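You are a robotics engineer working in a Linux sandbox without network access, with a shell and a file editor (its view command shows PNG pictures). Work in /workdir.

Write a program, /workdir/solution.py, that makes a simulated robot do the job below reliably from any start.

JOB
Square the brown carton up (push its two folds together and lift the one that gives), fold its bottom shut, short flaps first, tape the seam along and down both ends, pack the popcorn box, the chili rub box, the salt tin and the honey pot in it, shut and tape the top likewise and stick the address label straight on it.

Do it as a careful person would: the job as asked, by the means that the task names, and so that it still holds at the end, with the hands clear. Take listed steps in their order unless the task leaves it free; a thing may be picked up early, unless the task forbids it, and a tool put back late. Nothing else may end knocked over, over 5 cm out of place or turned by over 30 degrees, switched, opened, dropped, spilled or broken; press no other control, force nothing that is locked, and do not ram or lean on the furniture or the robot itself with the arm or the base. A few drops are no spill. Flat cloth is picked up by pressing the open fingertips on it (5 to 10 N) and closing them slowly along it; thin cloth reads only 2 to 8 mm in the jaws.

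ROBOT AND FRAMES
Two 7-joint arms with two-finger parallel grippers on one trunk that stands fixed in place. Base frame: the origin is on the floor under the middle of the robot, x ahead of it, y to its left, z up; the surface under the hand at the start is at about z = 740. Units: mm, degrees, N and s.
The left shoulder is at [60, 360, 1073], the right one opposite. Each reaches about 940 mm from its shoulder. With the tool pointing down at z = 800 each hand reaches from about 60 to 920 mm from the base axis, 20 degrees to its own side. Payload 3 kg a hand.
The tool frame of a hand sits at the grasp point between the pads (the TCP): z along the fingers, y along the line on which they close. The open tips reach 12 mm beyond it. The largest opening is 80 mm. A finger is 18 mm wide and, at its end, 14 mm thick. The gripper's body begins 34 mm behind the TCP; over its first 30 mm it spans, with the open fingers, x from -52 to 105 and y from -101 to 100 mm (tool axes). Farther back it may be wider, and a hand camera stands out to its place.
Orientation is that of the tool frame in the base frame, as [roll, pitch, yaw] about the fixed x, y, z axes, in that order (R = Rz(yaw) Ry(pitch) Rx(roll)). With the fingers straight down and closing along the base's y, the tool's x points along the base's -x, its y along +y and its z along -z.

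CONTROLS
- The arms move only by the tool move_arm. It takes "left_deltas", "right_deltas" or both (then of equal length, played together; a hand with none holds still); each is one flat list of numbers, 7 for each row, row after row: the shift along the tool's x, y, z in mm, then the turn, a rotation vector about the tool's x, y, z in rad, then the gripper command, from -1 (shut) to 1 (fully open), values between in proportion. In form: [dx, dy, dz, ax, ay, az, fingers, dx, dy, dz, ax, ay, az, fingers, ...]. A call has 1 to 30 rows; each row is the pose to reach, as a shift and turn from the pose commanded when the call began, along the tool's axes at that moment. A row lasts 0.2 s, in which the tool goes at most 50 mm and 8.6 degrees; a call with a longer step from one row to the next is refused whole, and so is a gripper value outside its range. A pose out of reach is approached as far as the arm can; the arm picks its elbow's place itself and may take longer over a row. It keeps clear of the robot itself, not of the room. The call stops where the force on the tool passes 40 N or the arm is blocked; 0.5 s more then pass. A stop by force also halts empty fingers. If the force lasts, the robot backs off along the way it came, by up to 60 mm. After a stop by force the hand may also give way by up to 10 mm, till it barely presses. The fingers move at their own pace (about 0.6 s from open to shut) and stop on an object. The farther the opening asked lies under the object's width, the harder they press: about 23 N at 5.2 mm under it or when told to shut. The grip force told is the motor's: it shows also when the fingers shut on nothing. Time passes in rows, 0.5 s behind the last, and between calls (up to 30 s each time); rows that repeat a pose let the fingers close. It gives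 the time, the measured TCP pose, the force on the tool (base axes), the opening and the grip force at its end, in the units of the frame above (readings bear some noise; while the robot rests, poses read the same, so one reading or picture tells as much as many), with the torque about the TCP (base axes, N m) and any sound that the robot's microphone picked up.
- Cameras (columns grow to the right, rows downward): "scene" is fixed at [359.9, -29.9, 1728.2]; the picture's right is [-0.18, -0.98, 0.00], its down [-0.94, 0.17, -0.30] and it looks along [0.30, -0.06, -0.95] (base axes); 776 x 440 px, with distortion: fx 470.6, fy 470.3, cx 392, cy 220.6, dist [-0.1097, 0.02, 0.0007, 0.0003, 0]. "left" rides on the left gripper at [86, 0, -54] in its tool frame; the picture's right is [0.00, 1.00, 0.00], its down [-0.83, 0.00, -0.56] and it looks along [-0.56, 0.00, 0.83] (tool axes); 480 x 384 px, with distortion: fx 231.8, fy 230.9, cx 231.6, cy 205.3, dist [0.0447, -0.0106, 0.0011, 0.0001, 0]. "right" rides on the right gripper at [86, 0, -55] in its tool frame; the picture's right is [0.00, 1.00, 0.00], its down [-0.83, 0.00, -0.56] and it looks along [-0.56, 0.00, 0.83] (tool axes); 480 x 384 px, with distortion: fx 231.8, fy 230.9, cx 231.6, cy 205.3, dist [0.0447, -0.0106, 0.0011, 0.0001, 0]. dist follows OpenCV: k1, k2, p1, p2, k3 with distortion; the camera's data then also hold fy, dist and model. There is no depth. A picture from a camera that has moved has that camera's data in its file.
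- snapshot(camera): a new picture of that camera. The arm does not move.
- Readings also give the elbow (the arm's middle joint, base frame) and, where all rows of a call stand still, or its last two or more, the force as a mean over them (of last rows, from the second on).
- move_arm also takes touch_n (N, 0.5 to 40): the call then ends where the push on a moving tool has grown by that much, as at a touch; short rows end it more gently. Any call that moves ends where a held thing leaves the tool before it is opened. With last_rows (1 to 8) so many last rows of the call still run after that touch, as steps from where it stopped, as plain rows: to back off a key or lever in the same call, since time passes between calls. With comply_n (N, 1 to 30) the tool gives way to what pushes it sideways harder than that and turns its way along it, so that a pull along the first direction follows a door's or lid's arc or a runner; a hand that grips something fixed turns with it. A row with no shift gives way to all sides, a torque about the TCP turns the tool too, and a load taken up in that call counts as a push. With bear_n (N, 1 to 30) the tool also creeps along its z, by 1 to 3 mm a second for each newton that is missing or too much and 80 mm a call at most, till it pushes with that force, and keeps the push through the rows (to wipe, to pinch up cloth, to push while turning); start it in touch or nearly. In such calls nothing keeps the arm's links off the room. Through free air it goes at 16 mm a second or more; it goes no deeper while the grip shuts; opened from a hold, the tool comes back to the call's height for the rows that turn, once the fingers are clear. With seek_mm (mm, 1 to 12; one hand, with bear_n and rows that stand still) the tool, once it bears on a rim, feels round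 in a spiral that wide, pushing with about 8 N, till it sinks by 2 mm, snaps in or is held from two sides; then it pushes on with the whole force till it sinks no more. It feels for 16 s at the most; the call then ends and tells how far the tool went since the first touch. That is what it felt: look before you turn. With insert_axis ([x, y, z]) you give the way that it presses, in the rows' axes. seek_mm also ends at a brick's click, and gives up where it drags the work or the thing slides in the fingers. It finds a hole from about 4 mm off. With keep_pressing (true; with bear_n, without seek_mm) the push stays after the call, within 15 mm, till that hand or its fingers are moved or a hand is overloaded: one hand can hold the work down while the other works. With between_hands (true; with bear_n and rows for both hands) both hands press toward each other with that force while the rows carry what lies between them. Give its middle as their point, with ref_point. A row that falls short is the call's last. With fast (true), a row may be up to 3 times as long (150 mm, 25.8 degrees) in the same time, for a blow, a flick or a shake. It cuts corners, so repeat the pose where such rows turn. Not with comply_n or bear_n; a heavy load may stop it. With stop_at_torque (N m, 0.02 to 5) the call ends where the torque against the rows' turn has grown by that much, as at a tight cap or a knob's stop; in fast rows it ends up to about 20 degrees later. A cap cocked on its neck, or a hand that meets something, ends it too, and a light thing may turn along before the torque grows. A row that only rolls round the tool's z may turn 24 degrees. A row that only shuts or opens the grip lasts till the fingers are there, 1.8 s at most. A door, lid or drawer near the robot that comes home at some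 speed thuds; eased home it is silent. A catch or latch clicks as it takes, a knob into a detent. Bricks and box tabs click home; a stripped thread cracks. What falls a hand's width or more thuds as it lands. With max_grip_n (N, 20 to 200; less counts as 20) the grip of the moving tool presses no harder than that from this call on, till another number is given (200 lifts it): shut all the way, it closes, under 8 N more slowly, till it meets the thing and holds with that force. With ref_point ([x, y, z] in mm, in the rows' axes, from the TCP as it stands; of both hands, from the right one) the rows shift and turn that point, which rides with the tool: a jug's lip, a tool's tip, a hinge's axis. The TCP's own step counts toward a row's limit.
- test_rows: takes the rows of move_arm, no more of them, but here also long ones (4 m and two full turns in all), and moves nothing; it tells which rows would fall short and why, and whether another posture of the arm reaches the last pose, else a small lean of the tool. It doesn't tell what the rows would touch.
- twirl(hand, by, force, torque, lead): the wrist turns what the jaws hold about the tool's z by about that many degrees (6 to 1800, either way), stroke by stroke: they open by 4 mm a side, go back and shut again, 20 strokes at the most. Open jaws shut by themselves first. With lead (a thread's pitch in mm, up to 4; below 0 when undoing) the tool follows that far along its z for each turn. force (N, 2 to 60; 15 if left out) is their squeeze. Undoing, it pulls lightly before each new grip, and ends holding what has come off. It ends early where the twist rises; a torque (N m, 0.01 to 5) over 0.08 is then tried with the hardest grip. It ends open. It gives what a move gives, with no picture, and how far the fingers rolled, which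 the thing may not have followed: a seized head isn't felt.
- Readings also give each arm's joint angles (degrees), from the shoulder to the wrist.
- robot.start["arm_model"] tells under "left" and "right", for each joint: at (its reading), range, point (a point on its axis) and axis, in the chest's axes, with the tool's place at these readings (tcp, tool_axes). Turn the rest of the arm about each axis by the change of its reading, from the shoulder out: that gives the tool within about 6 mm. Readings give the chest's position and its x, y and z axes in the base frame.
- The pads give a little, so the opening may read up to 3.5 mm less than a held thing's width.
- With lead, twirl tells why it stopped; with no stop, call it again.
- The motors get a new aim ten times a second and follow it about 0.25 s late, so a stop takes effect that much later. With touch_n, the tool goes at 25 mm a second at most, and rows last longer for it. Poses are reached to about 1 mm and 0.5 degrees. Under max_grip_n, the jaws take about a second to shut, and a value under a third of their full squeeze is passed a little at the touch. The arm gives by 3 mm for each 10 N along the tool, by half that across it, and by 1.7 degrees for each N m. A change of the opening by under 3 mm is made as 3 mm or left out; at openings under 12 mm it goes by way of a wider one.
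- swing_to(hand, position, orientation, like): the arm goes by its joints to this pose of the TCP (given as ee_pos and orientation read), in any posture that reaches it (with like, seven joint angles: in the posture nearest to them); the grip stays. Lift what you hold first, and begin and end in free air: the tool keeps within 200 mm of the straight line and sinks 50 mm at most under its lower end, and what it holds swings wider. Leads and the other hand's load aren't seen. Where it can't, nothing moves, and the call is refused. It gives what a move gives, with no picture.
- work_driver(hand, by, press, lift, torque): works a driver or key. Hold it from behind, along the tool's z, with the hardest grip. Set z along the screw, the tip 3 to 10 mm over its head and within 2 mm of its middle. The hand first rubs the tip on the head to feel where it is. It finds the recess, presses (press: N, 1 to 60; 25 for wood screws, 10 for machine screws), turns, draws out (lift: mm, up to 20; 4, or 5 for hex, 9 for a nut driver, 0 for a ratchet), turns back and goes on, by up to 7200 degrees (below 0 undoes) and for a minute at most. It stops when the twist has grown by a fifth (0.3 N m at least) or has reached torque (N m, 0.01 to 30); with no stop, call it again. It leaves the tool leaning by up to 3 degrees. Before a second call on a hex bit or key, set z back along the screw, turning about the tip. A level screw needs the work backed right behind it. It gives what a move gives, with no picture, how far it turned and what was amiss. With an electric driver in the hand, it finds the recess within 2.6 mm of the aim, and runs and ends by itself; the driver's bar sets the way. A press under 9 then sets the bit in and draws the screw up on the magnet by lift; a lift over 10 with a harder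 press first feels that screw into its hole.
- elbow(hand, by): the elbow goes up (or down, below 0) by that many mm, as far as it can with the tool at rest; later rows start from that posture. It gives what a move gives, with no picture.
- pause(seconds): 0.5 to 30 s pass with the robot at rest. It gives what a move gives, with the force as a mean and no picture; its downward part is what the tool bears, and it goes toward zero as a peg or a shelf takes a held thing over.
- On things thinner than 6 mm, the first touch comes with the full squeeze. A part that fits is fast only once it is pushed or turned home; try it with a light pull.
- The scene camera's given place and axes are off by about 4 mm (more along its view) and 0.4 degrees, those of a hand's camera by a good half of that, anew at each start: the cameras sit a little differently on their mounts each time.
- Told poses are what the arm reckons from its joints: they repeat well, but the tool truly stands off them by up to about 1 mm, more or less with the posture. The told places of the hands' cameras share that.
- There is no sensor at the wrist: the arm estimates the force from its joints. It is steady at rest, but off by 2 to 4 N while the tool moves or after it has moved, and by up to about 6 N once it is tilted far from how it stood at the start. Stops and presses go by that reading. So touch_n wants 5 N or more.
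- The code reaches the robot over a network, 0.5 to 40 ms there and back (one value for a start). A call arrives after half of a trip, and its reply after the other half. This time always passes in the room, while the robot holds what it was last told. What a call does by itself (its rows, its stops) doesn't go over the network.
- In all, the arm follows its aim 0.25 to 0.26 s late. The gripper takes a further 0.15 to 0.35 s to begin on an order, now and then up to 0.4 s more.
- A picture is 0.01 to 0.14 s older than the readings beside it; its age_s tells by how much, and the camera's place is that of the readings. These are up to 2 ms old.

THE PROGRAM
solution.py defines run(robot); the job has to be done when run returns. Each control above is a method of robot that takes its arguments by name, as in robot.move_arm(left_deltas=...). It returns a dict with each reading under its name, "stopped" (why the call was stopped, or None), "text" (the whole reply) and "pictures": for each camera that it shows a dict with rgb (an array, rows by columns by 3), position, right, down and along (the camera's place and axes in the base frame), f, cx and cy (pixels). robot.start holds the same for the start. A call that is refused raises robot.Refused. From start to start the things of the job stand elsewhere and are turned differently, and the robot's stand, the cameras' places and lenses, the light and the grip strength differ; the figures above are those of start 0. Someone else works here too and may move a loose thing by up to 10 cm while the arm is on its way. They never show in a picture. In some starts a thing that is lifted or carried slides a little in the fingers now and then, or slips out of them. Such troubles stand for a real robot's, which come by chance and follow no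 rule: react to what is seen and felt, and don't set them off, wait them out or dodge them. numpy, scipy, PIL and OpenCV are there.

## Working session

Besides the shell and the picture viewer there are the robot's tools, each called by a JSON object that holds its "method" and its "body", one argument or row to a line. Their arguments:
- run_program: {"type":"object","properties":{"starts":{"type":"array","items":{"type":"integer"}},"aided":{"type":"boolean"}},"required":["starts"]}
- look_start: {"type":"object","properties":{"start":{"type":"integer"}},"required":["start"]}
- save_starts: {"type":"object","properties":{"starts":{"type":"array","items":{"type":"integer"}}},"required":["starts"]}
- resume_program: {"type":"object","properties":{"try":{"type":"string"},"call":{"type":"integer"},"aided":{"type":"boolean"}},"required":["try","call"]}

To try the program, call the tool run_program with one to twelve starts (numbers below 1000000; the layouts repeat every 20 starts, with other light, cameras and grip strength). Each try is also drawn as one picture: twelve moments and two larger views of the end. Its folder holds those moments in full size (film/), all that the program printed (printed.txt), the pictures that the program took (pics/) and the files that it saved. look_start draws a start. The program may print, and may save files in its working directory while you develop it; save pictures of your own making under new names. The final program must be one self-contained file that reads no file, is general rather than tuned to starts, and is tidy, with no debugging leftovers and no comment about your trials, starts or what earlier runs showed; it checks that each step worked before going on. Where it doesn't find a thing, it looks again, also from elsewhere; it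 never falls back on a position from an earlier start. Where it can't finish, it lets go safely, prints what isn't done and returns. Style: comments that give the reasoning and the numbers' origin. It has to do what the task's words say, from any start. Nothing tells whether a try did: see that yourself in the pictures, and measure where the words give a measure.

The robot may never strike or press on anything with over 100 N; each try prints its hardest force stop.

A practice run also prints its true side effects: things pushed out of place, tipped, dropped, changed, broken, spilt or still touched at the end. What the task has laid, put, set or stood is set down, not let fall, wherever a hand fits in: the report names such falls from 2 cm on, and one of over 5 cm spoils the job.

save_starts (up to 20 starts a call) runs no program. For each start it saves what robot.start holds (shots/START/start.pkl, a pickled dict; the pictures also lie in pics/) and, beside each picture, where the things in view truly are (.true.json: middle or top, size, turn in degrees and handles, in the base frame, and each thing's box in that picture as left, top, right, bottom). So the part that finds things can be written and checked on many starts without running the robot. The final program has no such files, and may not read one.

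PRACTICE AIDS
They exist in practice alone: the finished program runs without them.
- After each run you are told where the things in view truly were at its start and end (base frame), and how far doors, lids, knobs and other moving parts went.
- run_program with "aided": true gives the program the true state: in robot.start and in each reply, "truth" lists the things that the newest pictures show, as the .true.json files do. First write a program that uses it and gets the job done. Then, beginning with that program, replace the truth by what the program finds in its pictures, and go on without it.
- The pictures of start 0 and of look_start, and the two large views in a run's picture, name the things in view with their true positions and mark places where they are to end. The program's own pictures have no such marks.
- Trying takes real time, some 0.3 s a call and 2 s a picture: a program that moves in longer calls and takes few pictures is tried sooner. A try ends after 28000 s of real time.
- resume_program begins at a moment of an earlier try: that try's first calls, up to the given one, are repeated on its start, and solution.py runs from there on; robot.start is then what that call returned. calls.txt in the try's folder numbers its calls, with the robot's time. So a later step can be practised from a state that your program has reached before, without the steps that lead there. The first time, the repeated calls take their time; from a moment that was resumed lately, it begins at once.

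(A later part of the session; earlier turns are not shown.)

```bash
cd /workdir && cat src/b_see.py
```

```text
# ---------------------------------------------------------------------------- shapes
Thing = namedtuple("Thing", "xy yaw")
Sleeve = namedtuple("Sleeve", "fold yaw ring")
Good = namedtuple("Good", "width depth height form colour")
Lying = namedtuple("Lying", "xy yaw floor good")
GOODS = {"popcorn box": Good(72, 50, 38, "box", "yellow"), "chili rub box": Good(72, 46, 32, "box", "red"),
         "salt tin": Good(53, 53, 40, "can", "purple"), "honey pot": Good(49, 49, 46, "can", "yellow")}
BOARD, FEEDER = 752.0, 815.0
CARD = 3.5


class Box(namedtuple("Box", "centre heading skew short_flaps long_flaps bottom_up")):
    @property
    def rim(self):
        return 922.5 if self.bottom_up else 847.5


class Shape(namedtuple("Shape", "points runs swell panels paint")):
    """An outline in short pieces (middle, run, and half the sheet's thickness), the panels that
    may hide it (corner and two sides), and points that bear the thing's colour."""

    def join(self, *others):
        return Shape(*map(np.concatenate, zip(self, *others)))

    def painted(self, points):
        return self._replace(paint=np.array(points, float))

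    def moved(self, axes, origin):
        panels = self.panels @ axes.T
        panels[:, 0] += origin
        return Shape(self.points @ axes.T + origin, self.runs @ axes.T, self.swell @ axes.T, panels,
                     self.paint @ axes.T + origin)


def grid(xs, ys, zs):
    return np.array(list(product(xs, ys, zs)), float)


def sheets(panels, thickness=0.01, pieces=10):
    panels = np.array(panels, float)
    corner, a, b = panels[:, 0], panels[:, 1], panels[:, 2]
    starts, edges = np.stack([corner, corner + a, corner + a + b, corner + b], 1), np.stack([a, b, -a, -b], 1)
    points = starts[:, :, None] + edges[:, :, None] * ((np.arange(pieces) + 0.5) / pieces)[:, None]
    normal = np.cross(a, b)
    swell = normal * thickness / 2 / np.linalg.norm(normal, axis=1, keepdims=True)
    return Shape(points.reshape(-1, 3), np.repeat(edges.reshape(-1, 3), pieces, 0) / pieces,
                 np.repeat(swell, 4 * pieces, 0), panels, np.zeros((0, 3)))


def line(corners, pieces=1):
    corners = np.array(corners, float)
    runs = np.diff(corners, axis=0) / pieces
    points = (corners[:-1, None] + runs[:, None] * (np.arange(pieces) + 0.5)[:, None]).reshape(-1, 3)
    return Shape(points, np.repeat(runs, pieces, 0), 0 * points, np.zeros((0, 3, 3)), np.zeros((0, 3)))


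def circle(radius, step=10):
    return np.array([level(angle) for angle in range(0, 361, step)]) * radius


def sleeve_shape(ring):
    """Origin at the lower fold, x along the wall that lies on the table."""
    short, long = 150 * (X * cs(ring) + Z * sn(ring)), 220 * X
    panels, corner = [], point((0, 0), TABLE + 3.5)
    for side, end in ((short, 126), (long, 129.5), (-short, 126), (-long, 129.5)):
        along = unit(side)
        middle = corner + np.cross(along, Y) * CARD / 2
        panels.append((middle - 53 * Y, side, 106 * Y))
        panels += [(middle + 2 * along + 53 * y, side - 4 * along, (end - 53) * y) for y in (Y, -Y)]
        corner = corner + side
    return sheets(panels, CARD)


def box_shape(rim, skew, left, right, far, near):
    """Origin under the middle, x along the long walls. A flap's angle is 0 upright, 90 shut."""
    short, long = 150 * level(90 + skew), 220 * X
    panels, corner = [], point(-(short + long) / 2, TABLE)
    for side, angle, hinge in ((long, right, rim), (short, far, rim - CARD), (-long, left, rim), (-short, near, rim - CARD)):
        along = unit(side)
        inward = np.cross(Z, along)
        middle = corner - inward * CARD / 2
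        panels.append((middle, side, Z * (hinge - TABLE)))
        panels.append((point(middle, hinge) + 2 * along, side - 4 * along, 76 * (Z * cs(angle) + inward * sn(angle))))
        corner = corner + side
    return sheets(panels, CARD)


def gun_shape():
    """Origin at the place to grip, x toward the roll."""
    hub = np.array([74.5, 29.0, 795.0])
    handle = sheets([((-113, -10.3, 783), 128 * X, 20.6 * Y)]).painted(grid((-95, -50, -5), (-7, 0, 7), [783]))
    return handle.join(line(hub + circle(37)).painted(hub + circle(26, 40)), line(hub + circle(54)))


def held_handle_shape():
    """The upper edges of the gun's handle, where the camera of the hand that holds it sees them (tool frame)."""
    return line([(70, 10.3, -14), (5, 10.3, -14)], 16).join(line([(70, -10.3, -14), (5, -10.3, -14)], 16)).painted(
        grid(range(10, 61, 10), (-9, 9), [-14]))


def good_shape(good, floor):
    """y along its width, where the jaws are to close."""
    half = np.array([good.depth, good.width, good.height]) / 2
    middle = Z * (floor + half[2])
    if good.form == "can":
        lid = middle + Z * half[2]
        return line(lid + circle(half[0])).painted(lid + circle(0.8 * half[0], 30))
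    a, b, up = np.diag(2 * half)
    if good.form == "roll":
        ends = [line(middle + side * b / 2 + circle(half[0])[9:28, [2, 2, 0]] * -Z + circle(half[0])[9:28, [1, 1, 1]] * X) for side in (1, -1)]
        return sheets([(middle - (a + b) / 2, a, b)]).join(*ends).painted(middle + grid((-0.8, 0, 0.8), (-0.8, 0, 0.8), [0]) * half)
    foot = middle - half
    walls = sheets([(foot, a, up), (foot + b, a, up), (foot, b, up), (foot + a, b, up)], pieces=4)
    return sheets([(foot + up, a, b)]).join(walls).painted(middle + grid((-1, 1), (-1, -0.4, 0.4, 1), (-1, 1)) * (half - 3))


def tipped(good):
    """The good lying on its side."""
    if good.form == "box":
        return good._replace(depth=good.height, height=good.depth)
    return good._replace(width=good.height, height=good.width, form="roll")


def label_shape(height):
    return sheets([((-57, -38, height), 114 * X, 76 * Y)]).painted(grid((-48, 0, 48), (-32, 0, 32), [height]))


def pads_shape():
    """The black pads of the open fingers as the hand's own camera sees them, in the tool frame."""
    left, right = (line([(7.4, y * 40.5, 10.6), (7.4, y * 50.5, 10.6), (7.4, y * 50.5, -4.7)], 5).join(
        line([(7.4, y * 49.5, -4.7), (-10.2, y * 49.5, -4.7), (-10.2, y * 41, -4.7)], 5)) for y in (1, -1))
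    return left.join(right)


# ---------------------------------------------------------------------------- seeing
TONES = np.array([[1 / 3, 1 / 3, 1 / 3], [3.6, -5, 1.4], [1, 0, -1]], np.float32)
DIRECTIONS = 12
COLOURS = {"red": (4, 13, 0.52), "yellow": (42, 19, 0.66), "purple": (290, 55, 0.25), "orange": (30, 12, 0.62)}


class View:
    """A picture without its distortion, and how clear an edge of each direction is at each pixel."""

    def __init__(self, picture):
        camera = np.array([[picture["f"], 0, picture["cx"]], [0, picture["fy"], picture["cy"]], [0, 0, 1]])
        self.size = np.array(picture["rgb"].shape[1::-1])
        maps = cv2.initUndistortRectifyMap(camera, np.array(picture["dist"], float), None, camera, self.size, cv2.CV_32FC1)
        self.rgb = cv2.remap(np.asarray(picture["rgb"], np.float32), *maps, cv2.INTER_LINEAR, borderMode=cv2.BORDER_REPLICATE)
        self.eye = np.array(picture["position"], float)
        self.lens = camera @ np.array([picture[axis] for axis in ("right", "down", "along")])
        tones = cv2.GaussianBlur(np.log(self.rgb + 16) @ TONES.T, (0, 0), 0.8)
        slope_x, slope_y = (cv2.Sobel(tones, -1, *order) / 8 for order in ((1, 0), (0, 1)))
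        column, row = np.meshgrid(np.arange(-5, 6), np.arange(-5, 6))
        edges = []
        for angle in np.arange(DIRECTIONS) * 180 / DIRECTIONS:
            c, s = float(cs(angle)), float(sn(angle))
            stroke = np.exp(-((column * c + row * s) / 4.5) ** 2 - ((row * c - column * s) / 0.6) ** 2)
            step = cv2.filter2D(slope_y * c - slope_x * s, -1, stroke / stroke.sum())
            step = np.sqrt(np.einsum("ijk,ijk->ij", step, step))
            step = step / (step + 0.06)
            edges.append(step - cv2.blur(step, (13, 13)))
        self.edges = np.array(edges)
        self.edges[:, (0, -1)] = self.edges[:, :, (0, -1)] = 0
        self.wide_edges = np.array([cv2.dilate(edge, np.ones((3, 3))) for edge in self.edges])
        hue, saturation, value = cv2.split(cv2.cvtColor(cv2.GaussianBlur(self.rgb, (0, 0), 1.2) / 255, cv2.COLOR_RGB2HSV))
        self.masks = {colour: (abs((hue - middle + 180) % 360 - 180) < spread) & (saturation > least) & (value > 0.1)
                      for colour, (middle, spread, least) in COLOURS.items()}
        self.masks["white"] = (saturation < 0.25) & (value > 0.45)

    def in_frame(self, origin, axes):
        """The same view, taking points of another frame."""
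        view = copy(self)
        view.eye, view.lens = (self.eye - origin) @ axes, self.lens @ axes
        return view

    def pixels(self, points):
        ray = (points - self.eye) @ self.lens.T
        return ray[..., :2] / np.maximum(ray[..., 2:], 1)

    def index(self, pixels):
        column, row = np.moveaxis(np.clip(np.rint(pixels), 0, self.size - 1).astype(int), -1, 0)
        return row, column

    def shows(self, colour, points):
        return self.masks[colour][self.index(self.pixels(points))]

    def outline(self, shape):
        """The pieces in sight: their numbers, their offset to the sheet's contour, their run in pixels."""
        normal = np.cross(shape.panels[:, 1], shape.panels[:, 2])
        normal /= np.linalg.norm(normal, axis=1, keepdims=True)
        to_panel = np.linalg.inv(np.stack([shape.panels[:, 1], shape.panels[:, 2], normal], 1))
        local = (np.vstack([shape.points, self.eye]) - shape.panels[:, :1]) @ to_panel
        there, eye = local[:, :-1], local[:, -1:]
        behind = there[..., 2] * np.sign(eye[..., 2]) < -CARD
        through = there + (eye - there) * (abs(there[..., 2:]) / (abs(there[..., 2:]) + abs(eye[..., 2:]) + 1e-9))
        seen = np.flatnonzero(~(behind & (abs(through[..., :2] - 0.5) < 0.51).all(-1)).any(0))
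        points, runs, swell = shape.points[seen], shape.runs[seen], shape.swell[seen]
        sight = points - self.eye
        side = -np.sign(np.sum(sight * swell, 1) * np.sum(sight * np.cross(runs, swell), 1))
        return seen, swell * side[:, None], self.pixels(points + runs / 2) - self.pixels(points - runs / 2)


def direction(runs):
    return np.rint(np.arctan2(runs[:, 1], runs[:, 0]) / np.pi * DIRECTIONS).astype(int) % DIRECTIONS


class Fit:
    """Lays shape(values) on the edges of some views. The first two values are x and y."""

    def __init__(self, views, shape, colour=None):
        self.views, self.shape, self.colour = views, shape, colour

    def paint(self, shape, shifts=np.zeros((1, 1, 3))):
        return np.mean([view.shows(self.colour, shape.paint + shifts).mean(1) for view in self.views], axis=0)

    def score(self, values, shifts=np.zeros((1, 1, 3))):
        shape, total, length = self.shape(values), np.zeros(len(shifts)), 0
        paint = self.paint(shape, shifts) if self.colour else total.copy()
        hopeful = paint >= paint.max() / 2
        for view in self.views:
            seen, swell, runs = view.outline(shape)
            lengths = np.linalg.norm(runs, axis=1)
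            row, column = view.index(view.pixels(shape.points[seen] + swell + shifts[hopeful]))
            total[hopeful] += (view.wide_edges[direction(runs), row, column] - 0.07) @ lengths
            length += lengths.sum()
        return np.where(hopeful, total + 0.3 * paint * length, -np.inf)

    def search(self, values, number, choices, reach=0, step=1):
        """The best of the choices for one of the values, each tried on a grid of places."""
        offsets = np.arange(-reach, reach + step / 2, step)
        shifts = np.stack(np.meshgrid(offsets, offsets, [0]), -1).reshape(-1, 1, 3)
        tries = np.tile(values, (len(choices), 1))
        tries[:, number] = choices
        scores = np.array([self.score(each, shifts) for each in tries])
        best, shift = np.unravel_index(scores.argmax(), scores.shape)
        tries[best, :2] += shifts[shift, 0, :2]
        return tries[best]

    def place(self, values, reach, step, turn, turn_step):
        return self.search(values, 2, values[2] + np.arange(-turn, turn + 1, turn_step), reach, step)

    def refine(self, values, reaches=(4, 3, 2, 2)):
        """Gauss-Newton steps toward the nearest clear edges. Returns the values and the share of
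        the outline that lies on one."""
        for reach in reaches:
            shape, nudged = self.shape(values), [self.shape(values + d) for d in np.eye(len(values)) * 0.5]
            offsets = np.arange(-reach, reach + 0.1, 0.25)
            normal, gain, found, whole = 0.02 * np.eye(len(values)), 0, 0, 1e-9
            for view in self.views:
                seen, swell, runs = view.outline(shape)
                lengths = np.linalg.norm(runs, axis=1) + 1e-9
                across = runs[:, ::-1] * (-1, 1) / lengths[:, None]
                pixels = view.pixels(shape.points[seen] + swell)
                column, row = np.moveaxis(pixels[:, None] + offsets[:, None] * across[:, None], -1, 0)
                clear = map_coordinates(view.edges, (direction(runs)[:, None] + 0 * row, row, column), order=1)
                gap = offsets[(clear - 0.04 * (offsets / reach) ** 2).argmax(1)]
                on_edge = (clear.max(1) > 0.08) & (abs(gap) < reach)
                weight = lengths * on_edge * np.minimum(clear.max(1), 0.25) / (1 + (2 * gap / reach) ** 2)
                slopes = np.array([2 * np.sum((view.pixels(each.points[seen] + swell) - pixels) * across, 1) for each in nudged])
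                normal += (slopes * weight) @ slopes.T
                gain += (slopes * weight) @ gap
                found += lengths @ on_edge
                whole += lengths @ ((pixels > 0) & (pixels < view.size)).all(1)
            values = values + np.linalg.solve(normal, gain)
        return values, found / whole


def lying(model):
    """shape(values) for a model on the table: x, y, yaw, and then the model's own values."""
    return lambda values: model(*values[3:]).moved(turned(Z, values[2]), point(values, 0))


class Sight:
    """Finds the things of the job in the hand cameras' pictures, or gives None."""

    def __init__(self, robot, arms):
        self.robot, self.arms = robot, arms
        self.mount_error = {}

    def picture(self, hand):
        return self.robot.snapshot(camera=hand)["pictures"][hand]

    def view(self, hand):
        view, (tcp, axes) = View(self.picture(hand)), self.arms.pose(hand)
        if hand not in self.mount_error and self.arms.width(hand) > 79:
            fit = Fit([view.in_frame(tcp, axes)], lambda shift: pads_shape().moved(np.eye(3), shift))
            shift, support = fit.refine(fit.place(np.zeros(3), 8, 1, 8, 1))
            if support > 0.9:
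                self.mount_error[hand] = shift
        view.eye -= axes @ self.mount_error.get(hand, np.zeros(3))
        return view

    def carton(self, fit, guess, turn, rings, flaps=()):
        """The better of a search near the guess and one far round it; the angles are tried in turn."""
        near, far = fit.place(guess, 16, 4, 9, 3), fit.place(guess, 120, 6, turn, 4)
        fits = []
        for values in [near] + [far] * bool(abs(far - near).max() > 8):
            for reach, step in ((16, 4), (4, 2)):
                values = fit.place(fit.search(values, 3, rings, reach, step), reach, step, step * 2, step / 2)
                for number, angles in enumerate(flaps, 4):
                    values = fit.search(values, number, angles)
            fits.append(fit.refine(values))
        values, self.support = max(fits, key=lambda each: fit.score(each[0])[0])
        return values if self.support > 0.55 else None

    def sleeve(self, views, expected):
        guess = np.array([*expected.fold, expected.yaw, expected.ring], float)
        values = self.carton(Fit(views, lying(sleeve_shape)), guess, 36, range(2, 120, 3))
        return None if values is None else Sleeve(values[:2], *values[2:])

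    def box(self, views, expected):
        """Flaps that lie under others, or under tape, are taken to be shut."""
        free = 0 if min(expected.long_flaps) > 80 else 2 if min(expected.long_flaps) > 30 else 4
        shut = (90,) * (4 - free)
        flaps = (*expected.long_flaps, *expected.short_flaps)[:free]
        guess = np.array([*expected.centre, expected.heading, expected.skew, *flaps], float)
        long, short = range(-90, 91, 5), range(-20, 111, 5)
        values = self.carton(Fit(views, lying(lambda *angles: box_shape(expected.rim, *angles, *shut))), guess,
                             20, range(-36, 37, 3), (long, long, short, short)[:free])
        if values is None:
            return None
        flaps = (*values[4:], *shut)
        return Box(values[:2], values[2], values[3], flaps[2:], flaps[:2], expected.bottom_up)

    def thing(self, views, shape, colour, expected, reach, turn):
        """The best place for a coloured shape, and its merit: 1 if all edges and all the colour are there."""
        fit = Fit(views, lying(lambda: shape), colour)
        values = fit.place(np.array([*expected.xy, expected.yaw], float), reach, 4, turn, 5)
        values, self.support = fit.refine(fit.place(values, 4, 1, min(turn, 4), 1), (3, 2, 2))
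        self.paint = fit.paint(fit.shape(values))[0]
        return Thing(values[:2], values[2] if turn else expected.yaw), 0.7 * self.support + 0.3 * self.paint

    def gun(self, views, expected, reach=140, turn=30):
        gun, merit = self.thing(views, gun_shape(), "red", expected, reach, turn)
        return gun if merit > 0.78 else None

    def gun_sag(self):
        """By how many degrees the gun's head has sunk about the line on which the jaws close."""
        view = self.view("right").in_frame(*self.arms.pose("right"))
        fit = Fit([view], lambda values: held_handle_shape().moved(turned(Y, values[2]), point((0, values[1]), 0)), "red")
        return fit.refine(fit.search(np.zeros(3), 2, np.arange(-3, 19, 0.5), 1.5, 0.25))[0][2]

    def good(self, views, name, expected, reach):
        """On the board or the table, upright or on its side: the more usual way wins a tie."""
        found = []
        for doubt, good, floor in ((0, GOODS[name], BOARD), (0.03, GOODS[name], TABLE),
                                   (0.05, tipped(GOODS[name]), BOARD), (0.08, tipped(GOODS[name]), TABLE)):
            thing, merit = self.thing(views, good_shape(good, floor), good.colour, expected, reach, 0 if good.form == "can" else 90)
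            found.append((merit - doubt, Lying(*thing, floor, good)))
        self.merit, best = max(found, key=lambda each: each[0])
        return best if self.merit > 0.72 else None

    def still_there(self, views, expected):
        there, merit = self.thing(views, good_shape(expected.good, expected.floor), expected.good.colour, expected, 60, 0)
        return merit > 0.4 and np.linalg.norm(there.xy - expected.xy) < 7

    def label(self, views, expected, height):
        label, merit = self.thing(views, label_shape(height), "white", expected, 140, 35)
        return label if merit > 0.78 else None
```

```bash
cd /workdir && cat src/c_job.py | head -420
```

```text
# ---------------------------------------------------------------------------- the job
SQUARING = Sleeve(np.array([560.0, -203.0]), -60.0, 2.0)
LEFT_SHOULDER = np.array([60.0, 360.0])
STAND_AT, PACK_AT, TAPE_AT = np.array([595.0, -215.0]), np.array([600.0, -240.0]), np.array([605.0, -215.0])
FOLD_HEADING, TAPE_HEADING = 55.0, 10.0
FLIP_AT = np.array([620.0, -340.0])
GUN_REST = Thing(np.array([585.0, -712.0]), 0.0)
ROLLER = (-180.5, -32.5, 0)
RIGHT_ASIDE = {"right": (np.array([600.0, -560.0, 1050.0]), leaning(-Y, 0))}
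Packing = namedtuple("Packing", "grip_offset pick_lean place_lean across floor")
PACKING = {"popcorn box": Packing(-8, 12, 20, 37, 747), "chili rub box": Packing(15, 18, 20, 9, 747),
           "salt tin": Packing(0, 16, 16, 44, 785), "honey pot": Packing(0, 12, 12, -10, 779)}


def check(holds, otherwise):
    if not holds:
        raise Trouble(otherwise)


def seek(what, look):
    """Calls look(offset) for one viewpoint after the other till it finds the thing."""
    for offset in ((0, 0), (-40, -70), (50, 60), (80, -100), (-50, 110)):
        found = look(np.array(offset, float))
        if found:
            return found
    raise Trouble(f"the {what} is not to be seen")


class Job:
    def __init__(self, robot):
        self.arms = Arms(robot)
        self.sight = Sight(robot, self.arms)
        self.sleeve = Sleeve(np.array([660.0, -90.0]), -97.0, 2.0)
        self.box = self.gun_home = self.views = None
        self.gun, self.gun_held = Thing(np.array([620.0, -570.0]), 0.0), False
        self.goods_yaw = 0.0

    # ------------------------------------------------------------------ looking
    def watch(self, target):
        to_shoulder = point(LEFT_SHOULDER, target[2]) - target - 135 * Y
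        target = target + unit(to_shoulder) * max(0, np.linalg.norm(to_shoulder) - 775)
        self.arms.go({hand: (target + 135 * side + 290 * Z, leaning(side, 12)) for hand, side in sides(Y)},
                     jaws={"left": 80, "right": 80})
        for hand, wanted in (("left", 42), ("right", -40)):
            joints = self.arms.joints(hand)
            if abs(joints[0] - wanted) > 15:
                self.arms.swing(hand, self.arms.aim[hand], joints + (wanted - joints[0]) * np.array([1, 0, -1, 0, 0, 0, 0]))
        self.views = [self.sight.view(hand) for hand in HANDS]
        return self.views

    def see_sleeve(self, **change):
        sleeve = self.sleeve._replace(**change)
        middle = Z * (TABLE + 75 * sn(sleeve.ring)) + level(sleeve.yaw) * (110 + 75 * cs(sleeve.ring))
        self.sleeve = seek("carton", lambda by: self.sight.sleeve(self.watch(point(sleeve.fold + by, 0) + middle),
                                                                  sleeve._replace(fold=sleeve.fold + by)))
        return self.sleeve

    def see_box(self, **change):
        box = self.box._replace(**change)
        self.box = seek("carton", lambda by: self.sight.box(self.watch(point(box.centre + by, box.rim + 10)),
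                                                            box._replace(centre=box.centre + by)))
        return self.box

    def see_thing(self, what, hand, viewpoint, find, expected):
        def look(by):
            self.arms.go({hand: (viewpoint[0] + point(by, 0), viewpoint[1])}, jaws={hand: 80})
            return find([self.sight.view(hand)], expected._replace(xy=expected.xy + by))

        return seek(what, look)

    # ------------------------------------------------------------------ the tape gun
    def take_gun(self):
        arms = self.arms

        def over(z):
            return point(self.gun.xy, z), leaning(-level(self.gun.yaw), 0)

        self.gun = self.see_thing("tape gun", "right", over(1000), self.sight.gun, self.gun)
        for _ in range(3):
            arms.go({"right": over(870)}, jaws={"right": 60})
            was, gun = self.gun, self.sight.gun([self.sight.view("right")], self.gun)
            check(gun, "the tape gun is no longer under the hand")
            self.gun = gun
            if np.linalg.norm(gun.xy - was.xy) < 15:
                break
        arms.go({"right": over(820)}, step=15)
        check(not arms.go({"right": over(769)}, step=5, touch_n=8), "something is under the fingers at the tape gun")
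        self.mark("gun low")
        check(17 < arms.grip("right", 0) < 26, "the tape gun's handle is not in the jaws")
        self.gun_held = True

    def lay_gun(self, place, height):
        arms = self.arms
        axes = leaning(-level(place.yaw), 0)
        arms.go({"right": (point(place.xy, height), axes)}, {"right": (point(place.xy, 785), axes)}, step=25)
        arms.go({"right": (point(place.xy, 769), axes)}, step=5)
        arms.grip("right", 60)
        self.gun, self.gun_held = place, False
        arms.shift(right=140 * Z)

    def clear_gun(self):
        self.take_gun()
        self.gun_home = self.gun_home or self.gun
        self.arms.shift(right=16 * Z)
        self.lay_gun(GUN_REST, 785)

    # ------------------------------------------------------------------ squaring up
    def drag_sleeve(self):
        arms, sleeve = self.arms, self.sleeve
        middle = point(sleeve.fold, TABLE) + 180 * level(sleeve.yaw)
        goal = point(SQUARING.fold, TABLE) + 180 * level(SQUARING.yaw)

        def both(k, up):
            u = level(sleeve.yaw + (SQUARING.yaw - sleeve.yaw) * k)
            centre = middle + (goal - middle) * k
            near = np.cross(u, Z)
            return {"left": placed(INNER_EDGE, centre - 110 * u + 35 * near + Z * (9.5 + up), leaning(level(-45), -12)),
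                    "right": placed(OUTER_EDGE, centre + 150 * u + Z * (12.5 + up), leaning(level(-110), 5))}

        arms.go(both(0, 60), jaws={"left": 0, "right": 0})
        up = arms.feel(lambda up: both(0, up), (10, -1, -2.5, -4, -5.5, -7),
                       lambda: (arms.force("left") + arms.force("right"))[2] / 2, 7)
        check(up is not None, "the flat carton is not under the fingers")
        arms.go(*[both(k / 6, up) for k in range(1, 7)], step=12, turn=3)
        arms.go(both(1, 120))

    def pop_sleeve(self):
        arms, sleeve = self.arms, self.sleeve
        u, fold = level(sleeve.yaw), point(sleeve.fold, TABLE)

        def both(ring, squeeze, up=0, up_left=0):
            far = fold + u * (221 + 150 * cs(ring) - squeeze) + Z * (2 + 150 * (sn(ring) - sn(2)) + up)
            return {"left": placed(INNER_EDGE, fold + u * (squeeze - 1) + Z * (1.5 + up_left), leaning(-u, 0)),
                    "right": placed(OUTER_EDGE, far, leaning(-u, 0))}

        arms.go(both(2, -15, 120, 120), jaws={"left": 50, "right": 50})
        arms.go(both(2, -15), step=20)
        squeeze = arms.feel(lambda s: both(2, s), (-6, *range(4, 28, 2)),
                            lambda: (arms.force("right") - arms.force("left")) @ u / 2, 25)
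        check(squeeze is not None, "the folds give no resistance")
        arms.go(*[both(ring, squeeze * k, -3) for ring, k in
                  ((5, 1), (10, 0.93), (20, 0.6), (30, 0.33), (40, 0.2), (47, 0.13))], rows=3)
        arms.go(both(30, 0), both(15, -4), both(10, -20), both(10, -20, 100, 100), rows=2)

    def overbend_sleeve(self):
        arms, sleeve = self.arms, self.sleeve
        u, fold = level(sleeve.yaw), point(sleeve.fold, TABLE)

        def stop(ring, inward, up=0):
            inward += min(0, 70 * cs(ring) / sn(ring) - 26.5)
            return {"left": placed(INNER_EDGE, fold + u * (inward - 1) + Z * (6.2 + up), leaning(-u, 15))}

        def cradle(ring, outward, up=0):
            axes = frame(-u * sn(12) - Z * cs(12), np.cross(u, Z))
            drop = 80 * sn(12)
            along = 221 + 150 * cs(ring) + outward + np.clip(-drop * cs(ring) / sn(ring), 0, 10)
            return {"right": placed((0, -40, 12), fold + u * along + Z * (7 + 150 * sn(ring) - drop + up), axes)}

        first = max(12, sleeve.ring - 3)
        arms.go({**stop(first, -12, 100), **cradle(first, 15, 100)}, jaws={"left": 50, "right": 80})
        arms.go({**stop(first, -12), **cradle(first, 15)}, step=15)
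        arms.go(*[{**stop(ring, 2), **cradle(ring, -2, 1)} for ring in np.linspace(first, 92, 22)])
        arms.go(cradle(92, -2, -8), step=2)
        arms.go(stop(92, -10, 15), step=8)
        arms.go(stop(92, -20, 80), stop(92, -60, 140), stop(92, -200, 250))
        arms.go(*[cradle(ring, -2, -8) for ring in np.linspace(92, 130, 14)])
        arms.wait(4)
        arms.go(*[cradle(ring, 0, up) for ring, up in ((125, -6), (115, -6), (105, -4), (95, 0), (85, 6), (75, 15))], rows=2)
        arms.go(cradle(75, 30, 100))

    def stand_sleeve(self):
        arms, sleeve = self.arms, self.sleeve
        u, away = level(sleeve.yaw), level(sleeve.yaw + 90)
        wall = u * cs(sleeve.ring) + Z * sn(sleeve.ring)
        centre = point(sleeve.fold, TABLE + 2) + 110 * u + 75 * wall
        pinch = centre + 110 * u - 109 * away
        axes = frame(away * sn(65) - wall * cs(65), -away - wall)
        arms.go({"left": (np.array([520.0, 100.0, 1120.0]), leaning(Y, 0)),
                 "right": (pinch - 70 * axes[:, 2] + 200 * Z, axes)}, jaws={"right": 40})
        arms.go({"right": (pinch - 70 * axes[:, 2] + 40 * Z, axes)}, {"right": (pinch - 45 * axes[:, 2], axes)})
        arms.go({"right": (pinch, axes)}, step=12)
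        check(1 < arms.grip("right", 0) < 7, "the flap is not in the jaws")

        def carried(tilt, yaw, xy):
            turn = turned(Z, yaw) @ turned(-u, tilt)
            height = (75 * sn(sleeve.ring) + 3) * cs(tilt) + 129 * sn(tilt) + 1
            return {"right": (point(xy, TABLE + height) + turn @ (pinch - centre), turn @ axes)}

        upright = np.array([620.0, -280.0])
        arms.go(*[carried(90 * k, 0, centre[:2] + (upright - centre[:2]) * k) for k in np.linspace(0, 1, 16)[1:]])
        start, upright_axes = arms.aim["right"]
        yaw = FOLD_HEADING - 180 - sleeve.yaw

        def towed(k):
            at = point(upright + (STAND_AT - upright) * k, start[2]) + 111.5 * level(sleeve.yaw + yaw * k)
            return {"right": (at, turned(Z, (yaw + 78 - sleeve.ring) * k) @ upright_axes)}

        arms.go(*[towed(k) for k in np.linspace(0, 1, 13)[1:]])
        arms.grip("right", 40)
        arms.shift(right=-60 * arms.aim["right"][1][:, 2] + 40 * Z)
        self.box = Box(STAND_AT, FOLD_HEADING, -12.0, (0, 0), (0, 0), True)

    # ------------------------------------------------------------------ flaps
    def fold_short_flaps(self):
        arms, box = self.arms, self.box
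        centre, across = point(box.centre, box.rim - 4), level(box.heading + 90)

        def both(inward, up, lean):
            station = {}
            for hand, end in sides(level(box.heading)):
                axes = frame(-end * sn(lean) - Z * cs(lean), across)
                finger = (0, -40 * np.sign(axes[:, 1] @ end), 12)
                station[hand] = placed(finger, centre + end * (109 - inward) + Z * up, axes)
            return station

        arms.go(both(-30, 130, 20), jaws={"left": 80, "right": 80})
        arms.go(both(-30, 40, 20), step=20)
        arms.go(*[both(*at) for at in ((5, 38, 20), (25, 28, 20), (32, 12, 18), (32, 0, 15), (26, -26, 8), (17, -36, 6))], rows=3)
        arms.wait(12)
        arms.go(both(26, -26, 8), both(32, 0, 15), both(32, 45, 20), both(10, 130, 20), rows=2)

    def push_long_flaps(self, angle, lean, outward=0, up=0):
        box, station = self.box, {}
        for (hand, side), flap in zip(sides(level(box.heading + 90)), box.long_flaps):
            at = max(angle, min(flap, 0))
            edge = point(box.centre, box.rim) + side * (78.5 - 76 * sn(at) + outward) + Z * (76 * cs(at) + up)
            station[hand] = placed((-9, 0, -6), edge, leaning(side, lean))
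        return station

    def press_long_flaps(self, inward, up):
        box = self.box
        return {hand: placed(INNER_EDGE, point(box.centre, box.rim + up) + side * (77 - inward), leaning(side, 40))
                for hand, side in sides(level(box.heading + 90))}

    def raise_long_flaps(self):
        arms, push, press = self.arms, self.push_long_flaps, self.press_long_flaps
        arms.go(push(-90, 20, 18, 80), jaws={"left": 80, "right": 80})
        arms.go(push(-90, 20, 18), step=15)
        arms.go(push(-70, 20), push(-55, 22), push(-40, 26), push(-20, 32), press(10, 55), press(32, 45), rows=3)
        arms.wait(3)
        arms.go(press(-30, 60), press(-50, 130), rows=2)

    def fold_long_flaps(self):
        arms, push, press = self.arms, self.push_long_flaps, self.press_long_flaps
        arms.go(push(-90, 32, 20, 70), jaws={"left": 80, "right": 80})
        arms.go(push(-90, 32, 20), step=15)
        arms.go(*[press(*at) for at in ((10, 55), (28, 47), (42, 35), (50, 24), (52, 17), (52, 9))], rows=3)
        arms.wait(8)
        arms.go(press(30, 40), press(-30, 60), press(-40, 130), rows=2)

    def splay_long_flaps(self):
        arms, box = self.arms, self.box
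        centre = point(box.centre, box.rim)

        def both(angle, up=0):
            station = {}
            for hand, side in sides(level(box.heading + 90)):
                axes = leaning(side, 20)
                inner = -side * cs(angle) + Z * sn(angle)
                on_flap = centre + 77 * side + 55 * (side * sn(angle) + Z * cs(angle))
                station[hand] = placed(TIP, on_flap + inner * (1.5 + 9 * abs(inner @ axes[:, 0])) + Z * up, axes)
            return station

        arms.go(both(0, 90), jaws={"left": 80, "right": 80})
        arms.go(both(-22, 50), both(-22), rows=4)
        arms.go(*[both(angle) for angle in (*range(0, 124, 15), 124)], rows=2)
        arms.wait(8)
        arms.go(both(110), both(90), both(60, 10), both(60, 110), rows=2)

    # ------------------------------------------------------------------ moving the carton
    def flip_box(self):
        arms, box = self.arms, self.box

        def both(xy, heading, up, half, lean, roll=0):
            across = level(heading + 90)
            turn, edge = turned(across, roll), np.sign(90.001 - lean)
            return {hand: placed((-9 * edge, 0, 12), point(xy, 869 + up) + side * half + turn @ Z * (9 * edge - 25),
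                                 turn @ leaning(side, lean)) for hand, side in sides(across)}

        across = level(box.heading + 90)
        here = (box.centre + across[:2] * min(0, (FLIP_AT - box.centre) @ across[:2] + 20), box.heading)
        arms.go(both(box.centre, box.heading, 130, 110, 40), jaws={"left": 80, "right": 80})
        arms.go(both(box.centre, box.heading, 35, 95, 40), both(box.centre, box.heading, 35, 80, 40), step=30)
        arms.go(both(*here, 35, 80, 40), step=15)
        arms.go(both(*here, 25, 92, 45), both(*here, 0, 92, 75))
        half = arms.feel(lambda half: both(*here, 0, half, 75), (85, 77, 75, 73, 71, 69, 67),
                         lambda: (arms.force("left") - arms.force("right")) @ across / 2, 13)
        check(half is not None, "the carton is not between the hands")
        arms.go(*[both(here[0] + (FLIP_AT - here[0]) * k, box.heading * (1 - k), 90 * min(1, 2 * k), half,
                       75 + 15 * max(0, 2 * k - 1)) for k in np.linspace(0, 1, 11)[1:]])
        arms.go(*[both(FLIP_AT, 0, 90, half, 90, roll) for roll in np.linspace(0, 180, 27)[1:]])
        arms.go(*[both(FLIP_AT, 0, 90 - 70 * k, half, 90 + 15 * k, 180) for k in np.linspace(0, 1, 6)[1:]])
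        arms.go(both(FLIP_AT, 0, -66, half, 105, 180), step=18)
        arms.go(both(FLIP_AT, 0, -76, half, 105, 180), step=3)
        arms.go(both(FLIP_AT, 0, -76, 100, 105, 180), step=4)
        arms.go(both(FLIP_AT, 0, 10, 135, 105, 180))
        arms.go({hand: (point(FLIP_AT, 1040) + 230 * side, leaning(-X, 0)) for hand, side in sides(Y)})
        self.box = Box(FLIP_AT, 0.0, 0.0, (0, 0), (0, 0), False)

    def pull_box(self, goal, heading):
        arms, box = self.arms, self.box

        def hand(k, up=0):
            now = box.heading + (heading - box.heading) * k
            centre = point(box.centre + (goal - box.centre) * k, box.rim + 60 + up)
            return {"right": (centre - 77 * level(now + 90), leaning(-level(now), 0))}

        arms.go({"left": (arms.aim["left"][0] + 120 * Y, arms.aim["left"][1]), **hand(0, 90)}, jaws={"right": 80})
        arms.go(hand(0), step=20)
        check(1 < arms.grip("right", 0) < 7, "the flap is not in the jaws")
        arms.go(*[hand(k / 12) for k in range(1, 13)])
        arms.grip("right", 60)
        arms.go(hand(1, 90))

    # ------------------------------------------------------------------ taping
    def tape_seam(self, gun_to):
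        arms, box = self.arms, self.box
        top, run, left = point(box.centre, box.rim + 2), -level(box.heading), level(box.heading + 90)

        def hold_both(along, up):
            return {"left": placed(OUTER_EDGE, top + run * along + Z * up, frame(-Z * cs(20) - run * sn(20), run))}

        def hold_side(up, outward=0):
            return {"left": placed(OUTER_EDGE, top + left * (60 + outward) + run * outward + Z * up, leaning(left, 30))}

        def gun(along, up, tilt):
            tail = Z * cs(tilt) + run * sn(tilt)
            return {"right": placed(ROLLER, top + run * along + Z * up, frame(left, tail))}

        def weight():
            return arms.force("left")[2]

        arms.go({**hold_both(85, 130), "right": (point(self.gun.xy, 1000), DOWN)})
        arms.go(hold_both(85, 56), step=20)
        arms.feel(lambda up: hold_both(85, up), (50, -11, -13, -15, -17), weight, 20)
        self.take_gun()
        carry = {"right": (np.array([520.0, -560.0, 1100.0]), DOWN)}
        hang = {"right": (np.array([520.0, -450.0, 1150.0]), gun(0, 0, 0)["right"][1])}
        arms.shift(right=230 * Z)
        arms.go(carry, hang, gun(-100, 130, -10), gun(-145, 40, -10))
        arms.go(gun(-135, -55, -10), step=15)
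        self.mark("free")
        wall = arms.feel(lambda along: gun(along, -55, -10), (-135, -120, -118, -116, -114, -112),
                         lambda: -arms.force("right") @ run, 5.5)
        check(wall is not None, "the tape gun's roller does not meet the carton")
        arms.sounds.clear()
        arms.go(*[gun(wall + along, up, tilt) for along, up, tilt in (
            (0, -45, -10), (0, -30, -10), (0, -15, -10), (0, -5, -10), (-3, 5, -10), (-1, 14, -10), (7, 20, -5))], rows=3)
        check("rip" in arms.sounds, "the tape has not stuck to the carton's end")
        press = arms.feel(lambda up: gun(-104, up, 0), (18, 9, 7, 5, 3), lambda: arms.force("right")[2], 7) or 3
        self.mark("top")
        arms.go(gun(8, press, 0), step=6)
        self.mark("mid")
        arms.go(hold_both(85, 20), step=6)
        arms.go(hold_both(150, 100), hold_side(80, 60), hold_side(25))
        arms.feel(hold_side, (15, -9, -11, -13, -15), weight, 16)
        arms.go(*[gun(along, press + up, tilt) for along, up, tilt in (
            (40, 0, 5), (60, 0, 10), (80, 2, 10), (100, 3, 10), (112, 4, 15), (122, 4, 15))],
            gun(132, 6, 30), gun(134, -5, 55), gun(128, -10, 62), rows=3)
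        self.mark("round")
        arms.go(gun(118, -10, 62), gun(118, -62, 62), step=4)
        self.mark("down")
        for along, up, tilt in ((119, -62, 50), (120, -62, 42), (121, -62, 36), (123, -62, 30), (123, -67, 30)):
            arms.go(gun(along, up, tilt), step=4, turn=3)
            self.mark(tilt)
            if "snap" in arms.sounds:
                break
        arms.go(gun(140, up, tilt), gun(180, -40, 30), step=5)
        check("snap" in arms.sounds, "the tape is not cut")
        arms.go(gun(170, 90, 10))
        arms.go({**hang, **hold_side(120)})
        arms.go(carry)
        self.mark("cut")
        self.lay_gun(gun_to, 1000)

    def mark(self, tag):
        pass

    # ------------------------------------------------------------------ packing
    def take_good(self, name):
        arms, how, good = self.arms, PACKING[name], GOODS[name]

        def find(views, expected):
            return self.sight.good(views, name, expected)

        def at_thing(up):
            ahead = level(thing.yaw)
            return {"left": (point(thing.xy, BOARD + good.height - 4 + up) + ahead * how.grip_offset,
                             frame(ahead * sn(how.pick_lean) - Z * cs(how.pick_lean), ahead))}

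        viewpoint = np.array([705.0, 5.0, 990.0]), frame(X * sn(15) - Z * cs(15), X)
        thing = self.see_thing(name, "left", viewpoint, find, Thing(np.array([755.0, 85.0]), self.goods_yaw))
        for _ in range(3):
            arms.go(at_thing(70))
            was, thing = thing, find([self.sight.view("left")], thing)
            check(thing, f"the {name} is no longer under the hand")
            if np.linalg.norm(thing.xy - was.xy) < 15:
                break
        if not good.round:
            self.goods_yaw = thing.yaw
        arms.go(at_thing(30), step=12)
        check(not arms.go(at_thing(0), step=5, touch_n=8), f"something is under the fingers at the {name}")
        check(self.sight.still_there([self.sight.view("left")], name, thing), f"the {name} is not between the fingers")
        check(abs(arms.grip("left", 0) - good.width + 1.5) < 4, f"the {name} is not in the jaws")
        arms.shift(left=(990 - arms.aim["left"][0][2]) * Z - 40 * X)

    def stow_good(self, name):
        arms, box, how, height = self.arms, self.box, PACKING[name], GOODS[name].height

        def in_box(z):
            ahead = level(box.heading - 90)
            return {"left": (point(box.centre, z) + ahead * how.across,
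                             frame(ahead * sn(how.place_lean) - Z * cs(how.place_lean), ahead))}

        arms.go(in_box(990))
        self.mark(name)
        arms.go(in_box(how.floor + height + 8), step=15)
        check(arms.go(in_box(how.floor + height - 10), step=2, touch_n=6), f"the {name} finds no rest in the carton")
```

```bash
cd /workdir && sed -n 420,600p src/c_job.py
```

```text
        check(arms.go(in_box(how.floor + height - 10), step=2, touch_n=6), f"the {name} finds no rest in the carton")
        self.mark("touched")
        arms.grip("left", 80)
        arms.go(in_box(990), step=20)
        self.mark("packed")

    # ------------------------------------------------------------------ the label
    def carry_label(self):
        arms, box = self.arms, self.box
        arms.go(RIGHT_ASIDE)
        label = self.see_thing("label", "left", (np.array([540.0, 110.0, 1010.0]), leaning(Y, 0)),
                               lambda views, expected: self.sight.label(views, expected, FEEDER), Thing(np.array([530.0, 50.0]), 0.0))
        slant = turned(Y, -max(0, -8 - label.yaw))

        def hand(origin, heading, along, up, tilt):
            ahead = level(heading)
            axes = frame(ahead * cs(tilt) - Z * sn(tilt), level(heading + 90))
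            return {"left": placed(TIP, origin + ahead * along + Z * up, axes @ slant.T)}

        end = point(label.xy, FEEDER) - 57 * level(label.yaw)
        arms.grip("left", 32)
        arms.swing("left", hand(end, label.yaw, -20, 140, 28)["left"], [50, 23, 0, 142, -125, 50, 75])
        arms.go(hand(end, label.yaw, -30, 50, 28))
        self.mark("label near")
        arms.go(hand(end, label.yaw, -22, 18, 28), step=15)
        arms.go(hand(end, label.yaw, 13, 7, 28), step=6)
        arms.grip("left", 0)
        self.mark("pinched")
        arms.go(*[hand(end, label.yaw, along, up, 28) for along, up in ((15, 15), (20, 35), (26, 60), (28, 90), (28, 150))], rows=4)
        spot = point(box.centre, box.rim + 2) + 36 * level(box.heading + 90)
        arms.go(hand(spot, box.heading, -14, 130, 28))
        self.mark("label over")
        arms.go(*[hand(spot, box.heading, *at) for at in ((-14, 78, 28), (-14, 68, 28), (-26, 54, 32), (-34, 40, 38),
                                                          (-39, 30, 42), (-39, 22, 45))], step=4)
        arms.grip("left", 16)
        arms.go(*[hand(spot, box.heading, along, up, 45) for along, up in ((-48, 25), (-58, 32), (-70, 42))], step=3)
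        arms.go(hand(spot, box.heading, -90, 70, 45), hand(spot, box.heading, -90, 180, 45))
        arms.swing("left", (np.array([540.0, 50.0, 1100.0]), leaning(Y, 0)), [-20, 10, 0, 115, 0, 55, -105])

    def see_label(self):
        box = self.see_box()
        label = self.sight.label(self.views, Thing(box.centre, box.heading), box.rim + 2)
        check(label, "the label is not on the carton")
        return label

    def press_label(self, label):
        arms, top = self.arms, point(label.xy, self.box.rim + 2)

        def dab(across, up):
            return {"left": placed(TIP, top + level(label.yaw + 90) * across + Z * up, leaning(level(label.yaw + 90), 0))}

        arms.go({**dab(0, 60), **RIGHT_ASIDE}, jaws={"left": 60})
        arms.go(dab(0, 12), step=20)
        up = arms.feel(lambda up: dab(0, up), (10, -3, -5, -7), lambda: arms.force("left")[2], 7) or -7
        for across in (22, -22):
            arms.go(dab(0, 10), dab(across, 10), dab(across, up), dab(across, up), dab(across, 10), step=6)
        arms.go(dab(0, 120))

    # ------------------------------------------------------------------ the steps, each with its check
    def place_sleeve(self):
        for _ in range(4):
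            sleeve = self.see_sleeve()
            if np.linalg.norm(sleeve.fold - SQUARING.fold) < 12 and abs(sleeve.yaw - SQUARING.yaw) < 3.5:
                return
            self.drag_sleeve()
            self.sleeve = SQUARING
        raise Trouble("the flat carton does not follow the fingers")

    def square_up(self):
        if self.sleeve.ring < 8:
            self.place_sleeve()
            self.pop_sleeve()
            check(self.see_sleeve(ring=16).ring >= 8, "the carton has not opened")
        if self.sleeve.ring < 62:
            self.overbend_sleeve()
            check(self.see_sleeve(ring=80).ring >= 62, "the carton has sprung back")

    def stand_up(self):
        self.stand_sleeve()
        self.see_box()

    def bring(self, goal, heading):
        for _ in range(3):
            if np.linalg.norm(self.box.centre - goal) < 12 and abs(self.box.heading - heading) < 4:
                return
            self.pull_box(goal, heading)
            self.see_box(centre=goal, heading=heading)
        raise Trouble("the carton does not follow the hand")

    def shut_short_flaps(self):
        self.fold_short_flaps()
        check(min(self.see_box(skew=0, short_flaps=(90, 90)).short_flaps) > 83, "the short flaps stand up again")

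    def shut_long_flaps(self):
        if min(self.box.long_flaps) < -30:
            self.raise_long_flaps()
            check(min(self.see_box(long_flaps=(0, 0)).long_flaps) > -30, "the long flaps hang out again")
        if max(self.box.long_flaps) < 25:
            self.bring(TAPE_AT, TAPE_HEADING)
        self.fold_long_flaps()
        check(min(self.see_box(long_flaps=(48, 48)).long_flaps) > 35, "the long flaps stand up again")

    def tape(self):
        self.tape_seam(GUN_REST if self.box.bottom_up else self.gun_home)
        box = self.see_box(long_flaps=(90, 90))
        seam = point(box.centre, box.rim + 2) + np.outer(np.arange(-100, 101, 10), level(box.heading))
        check(np.any([view.shows("orange", seam) for view in self.views], axis=0).mean() > 0.8, "there is no tape along the seam")

    def turn_over(self):
        self.flip_box()
        self.see_box()

    def open_wide(self):
        if min(self.box.long_flaps) > -25:
            self.bring(PACK_AT, FOLD_HEADING)
        self.splay_long_flaps()
        check(max(self.see_box(long_flaps=(-70, -70)).long_flaps) < -55, "the long flaps stand up again")

    def pack(self, name):
        self.arms.go(RIGHT_ASIDE)
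        self.take_good(name)
        self.stow_good(name)

    def label(self):
        self.carry_label()
        self.press_label(self.see_label())
        check(abs(self.see_label().yaw - self.box.heading) < 8, "the label is askew")

    # ------------------------------------------------------------------ all of it
    def let_go(self):
        """Frees both hands and raises them; the tape gun is laid down first."""
        arms = self.arms
        arms.settle()
        if self.gun_held and arms.width("right") > 15:
            arms.shift(right=max(0, 1100 - arms.aim["right"][0][2]) * Z)
            arms.go({"right": (np.array([520.0, -560.0, 1100.0]), DOWN)})
            self.lay_gun(GUN_REST, 1000)
        self.gun_held = False
        arms.go(dict(arms.aim), rows=4, jaws={hand: min(80, arms.width(hand) + 30) for hand in HANDS})
        arms.shift(**{hand: -40 * arms.aim[hand][1][:, 2] + 10 * Z for hand in HANDS})
        arms.shift(**{hand: max(0, 1080 - arms.aim[hand][0][2]) * Z for hand in HANDS})

    def steps(self):
        shut = [("fold the short flaps", self.shut_short_flaps), ("fold the long flaps", self.shut_long_flaps), ("tape the seam", self.tape)]
        return [("lay the tape gun aside", self.clear_gun), ("square the carton up", self.square_up), ("stand it bottom up", self.stand_up),
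                *[(name + " of the bottom", step) for name, step in shut], ("turn the carton over", self.turn_over),
                ("open its top wide", self.open_wide), *[("pack the " + name, partial(self.pack, name)) for name in PACKING],
                ("look at the packed carton", self.see_box), *[(name + " of the top", step) for name, step in shut], ("stick the label on", self.label)]

    def insist(self, name, step):
        for tries_left in (2, 1, 0):
            try:
                return step()
            except Trouble as trouble:
                print(f"{name}: {trouble}")
                self.let_go()
                if not tries_left:
                    raise
                self.see_box() if self.box else self.see_sleeve()

    def run(self, first=0):
        steps = self.steps()
        for number, (name, step) in list(enumerate(steps))[first:]:
            try:
                self.insist(name, step)
            except Trouble:
                print("Not done:", "; ".join(name for name, _ in steps[number:]))
                return
        print("The carton is packed, taped and labelled.")


def run(robot):
    Job(robot).run()
```

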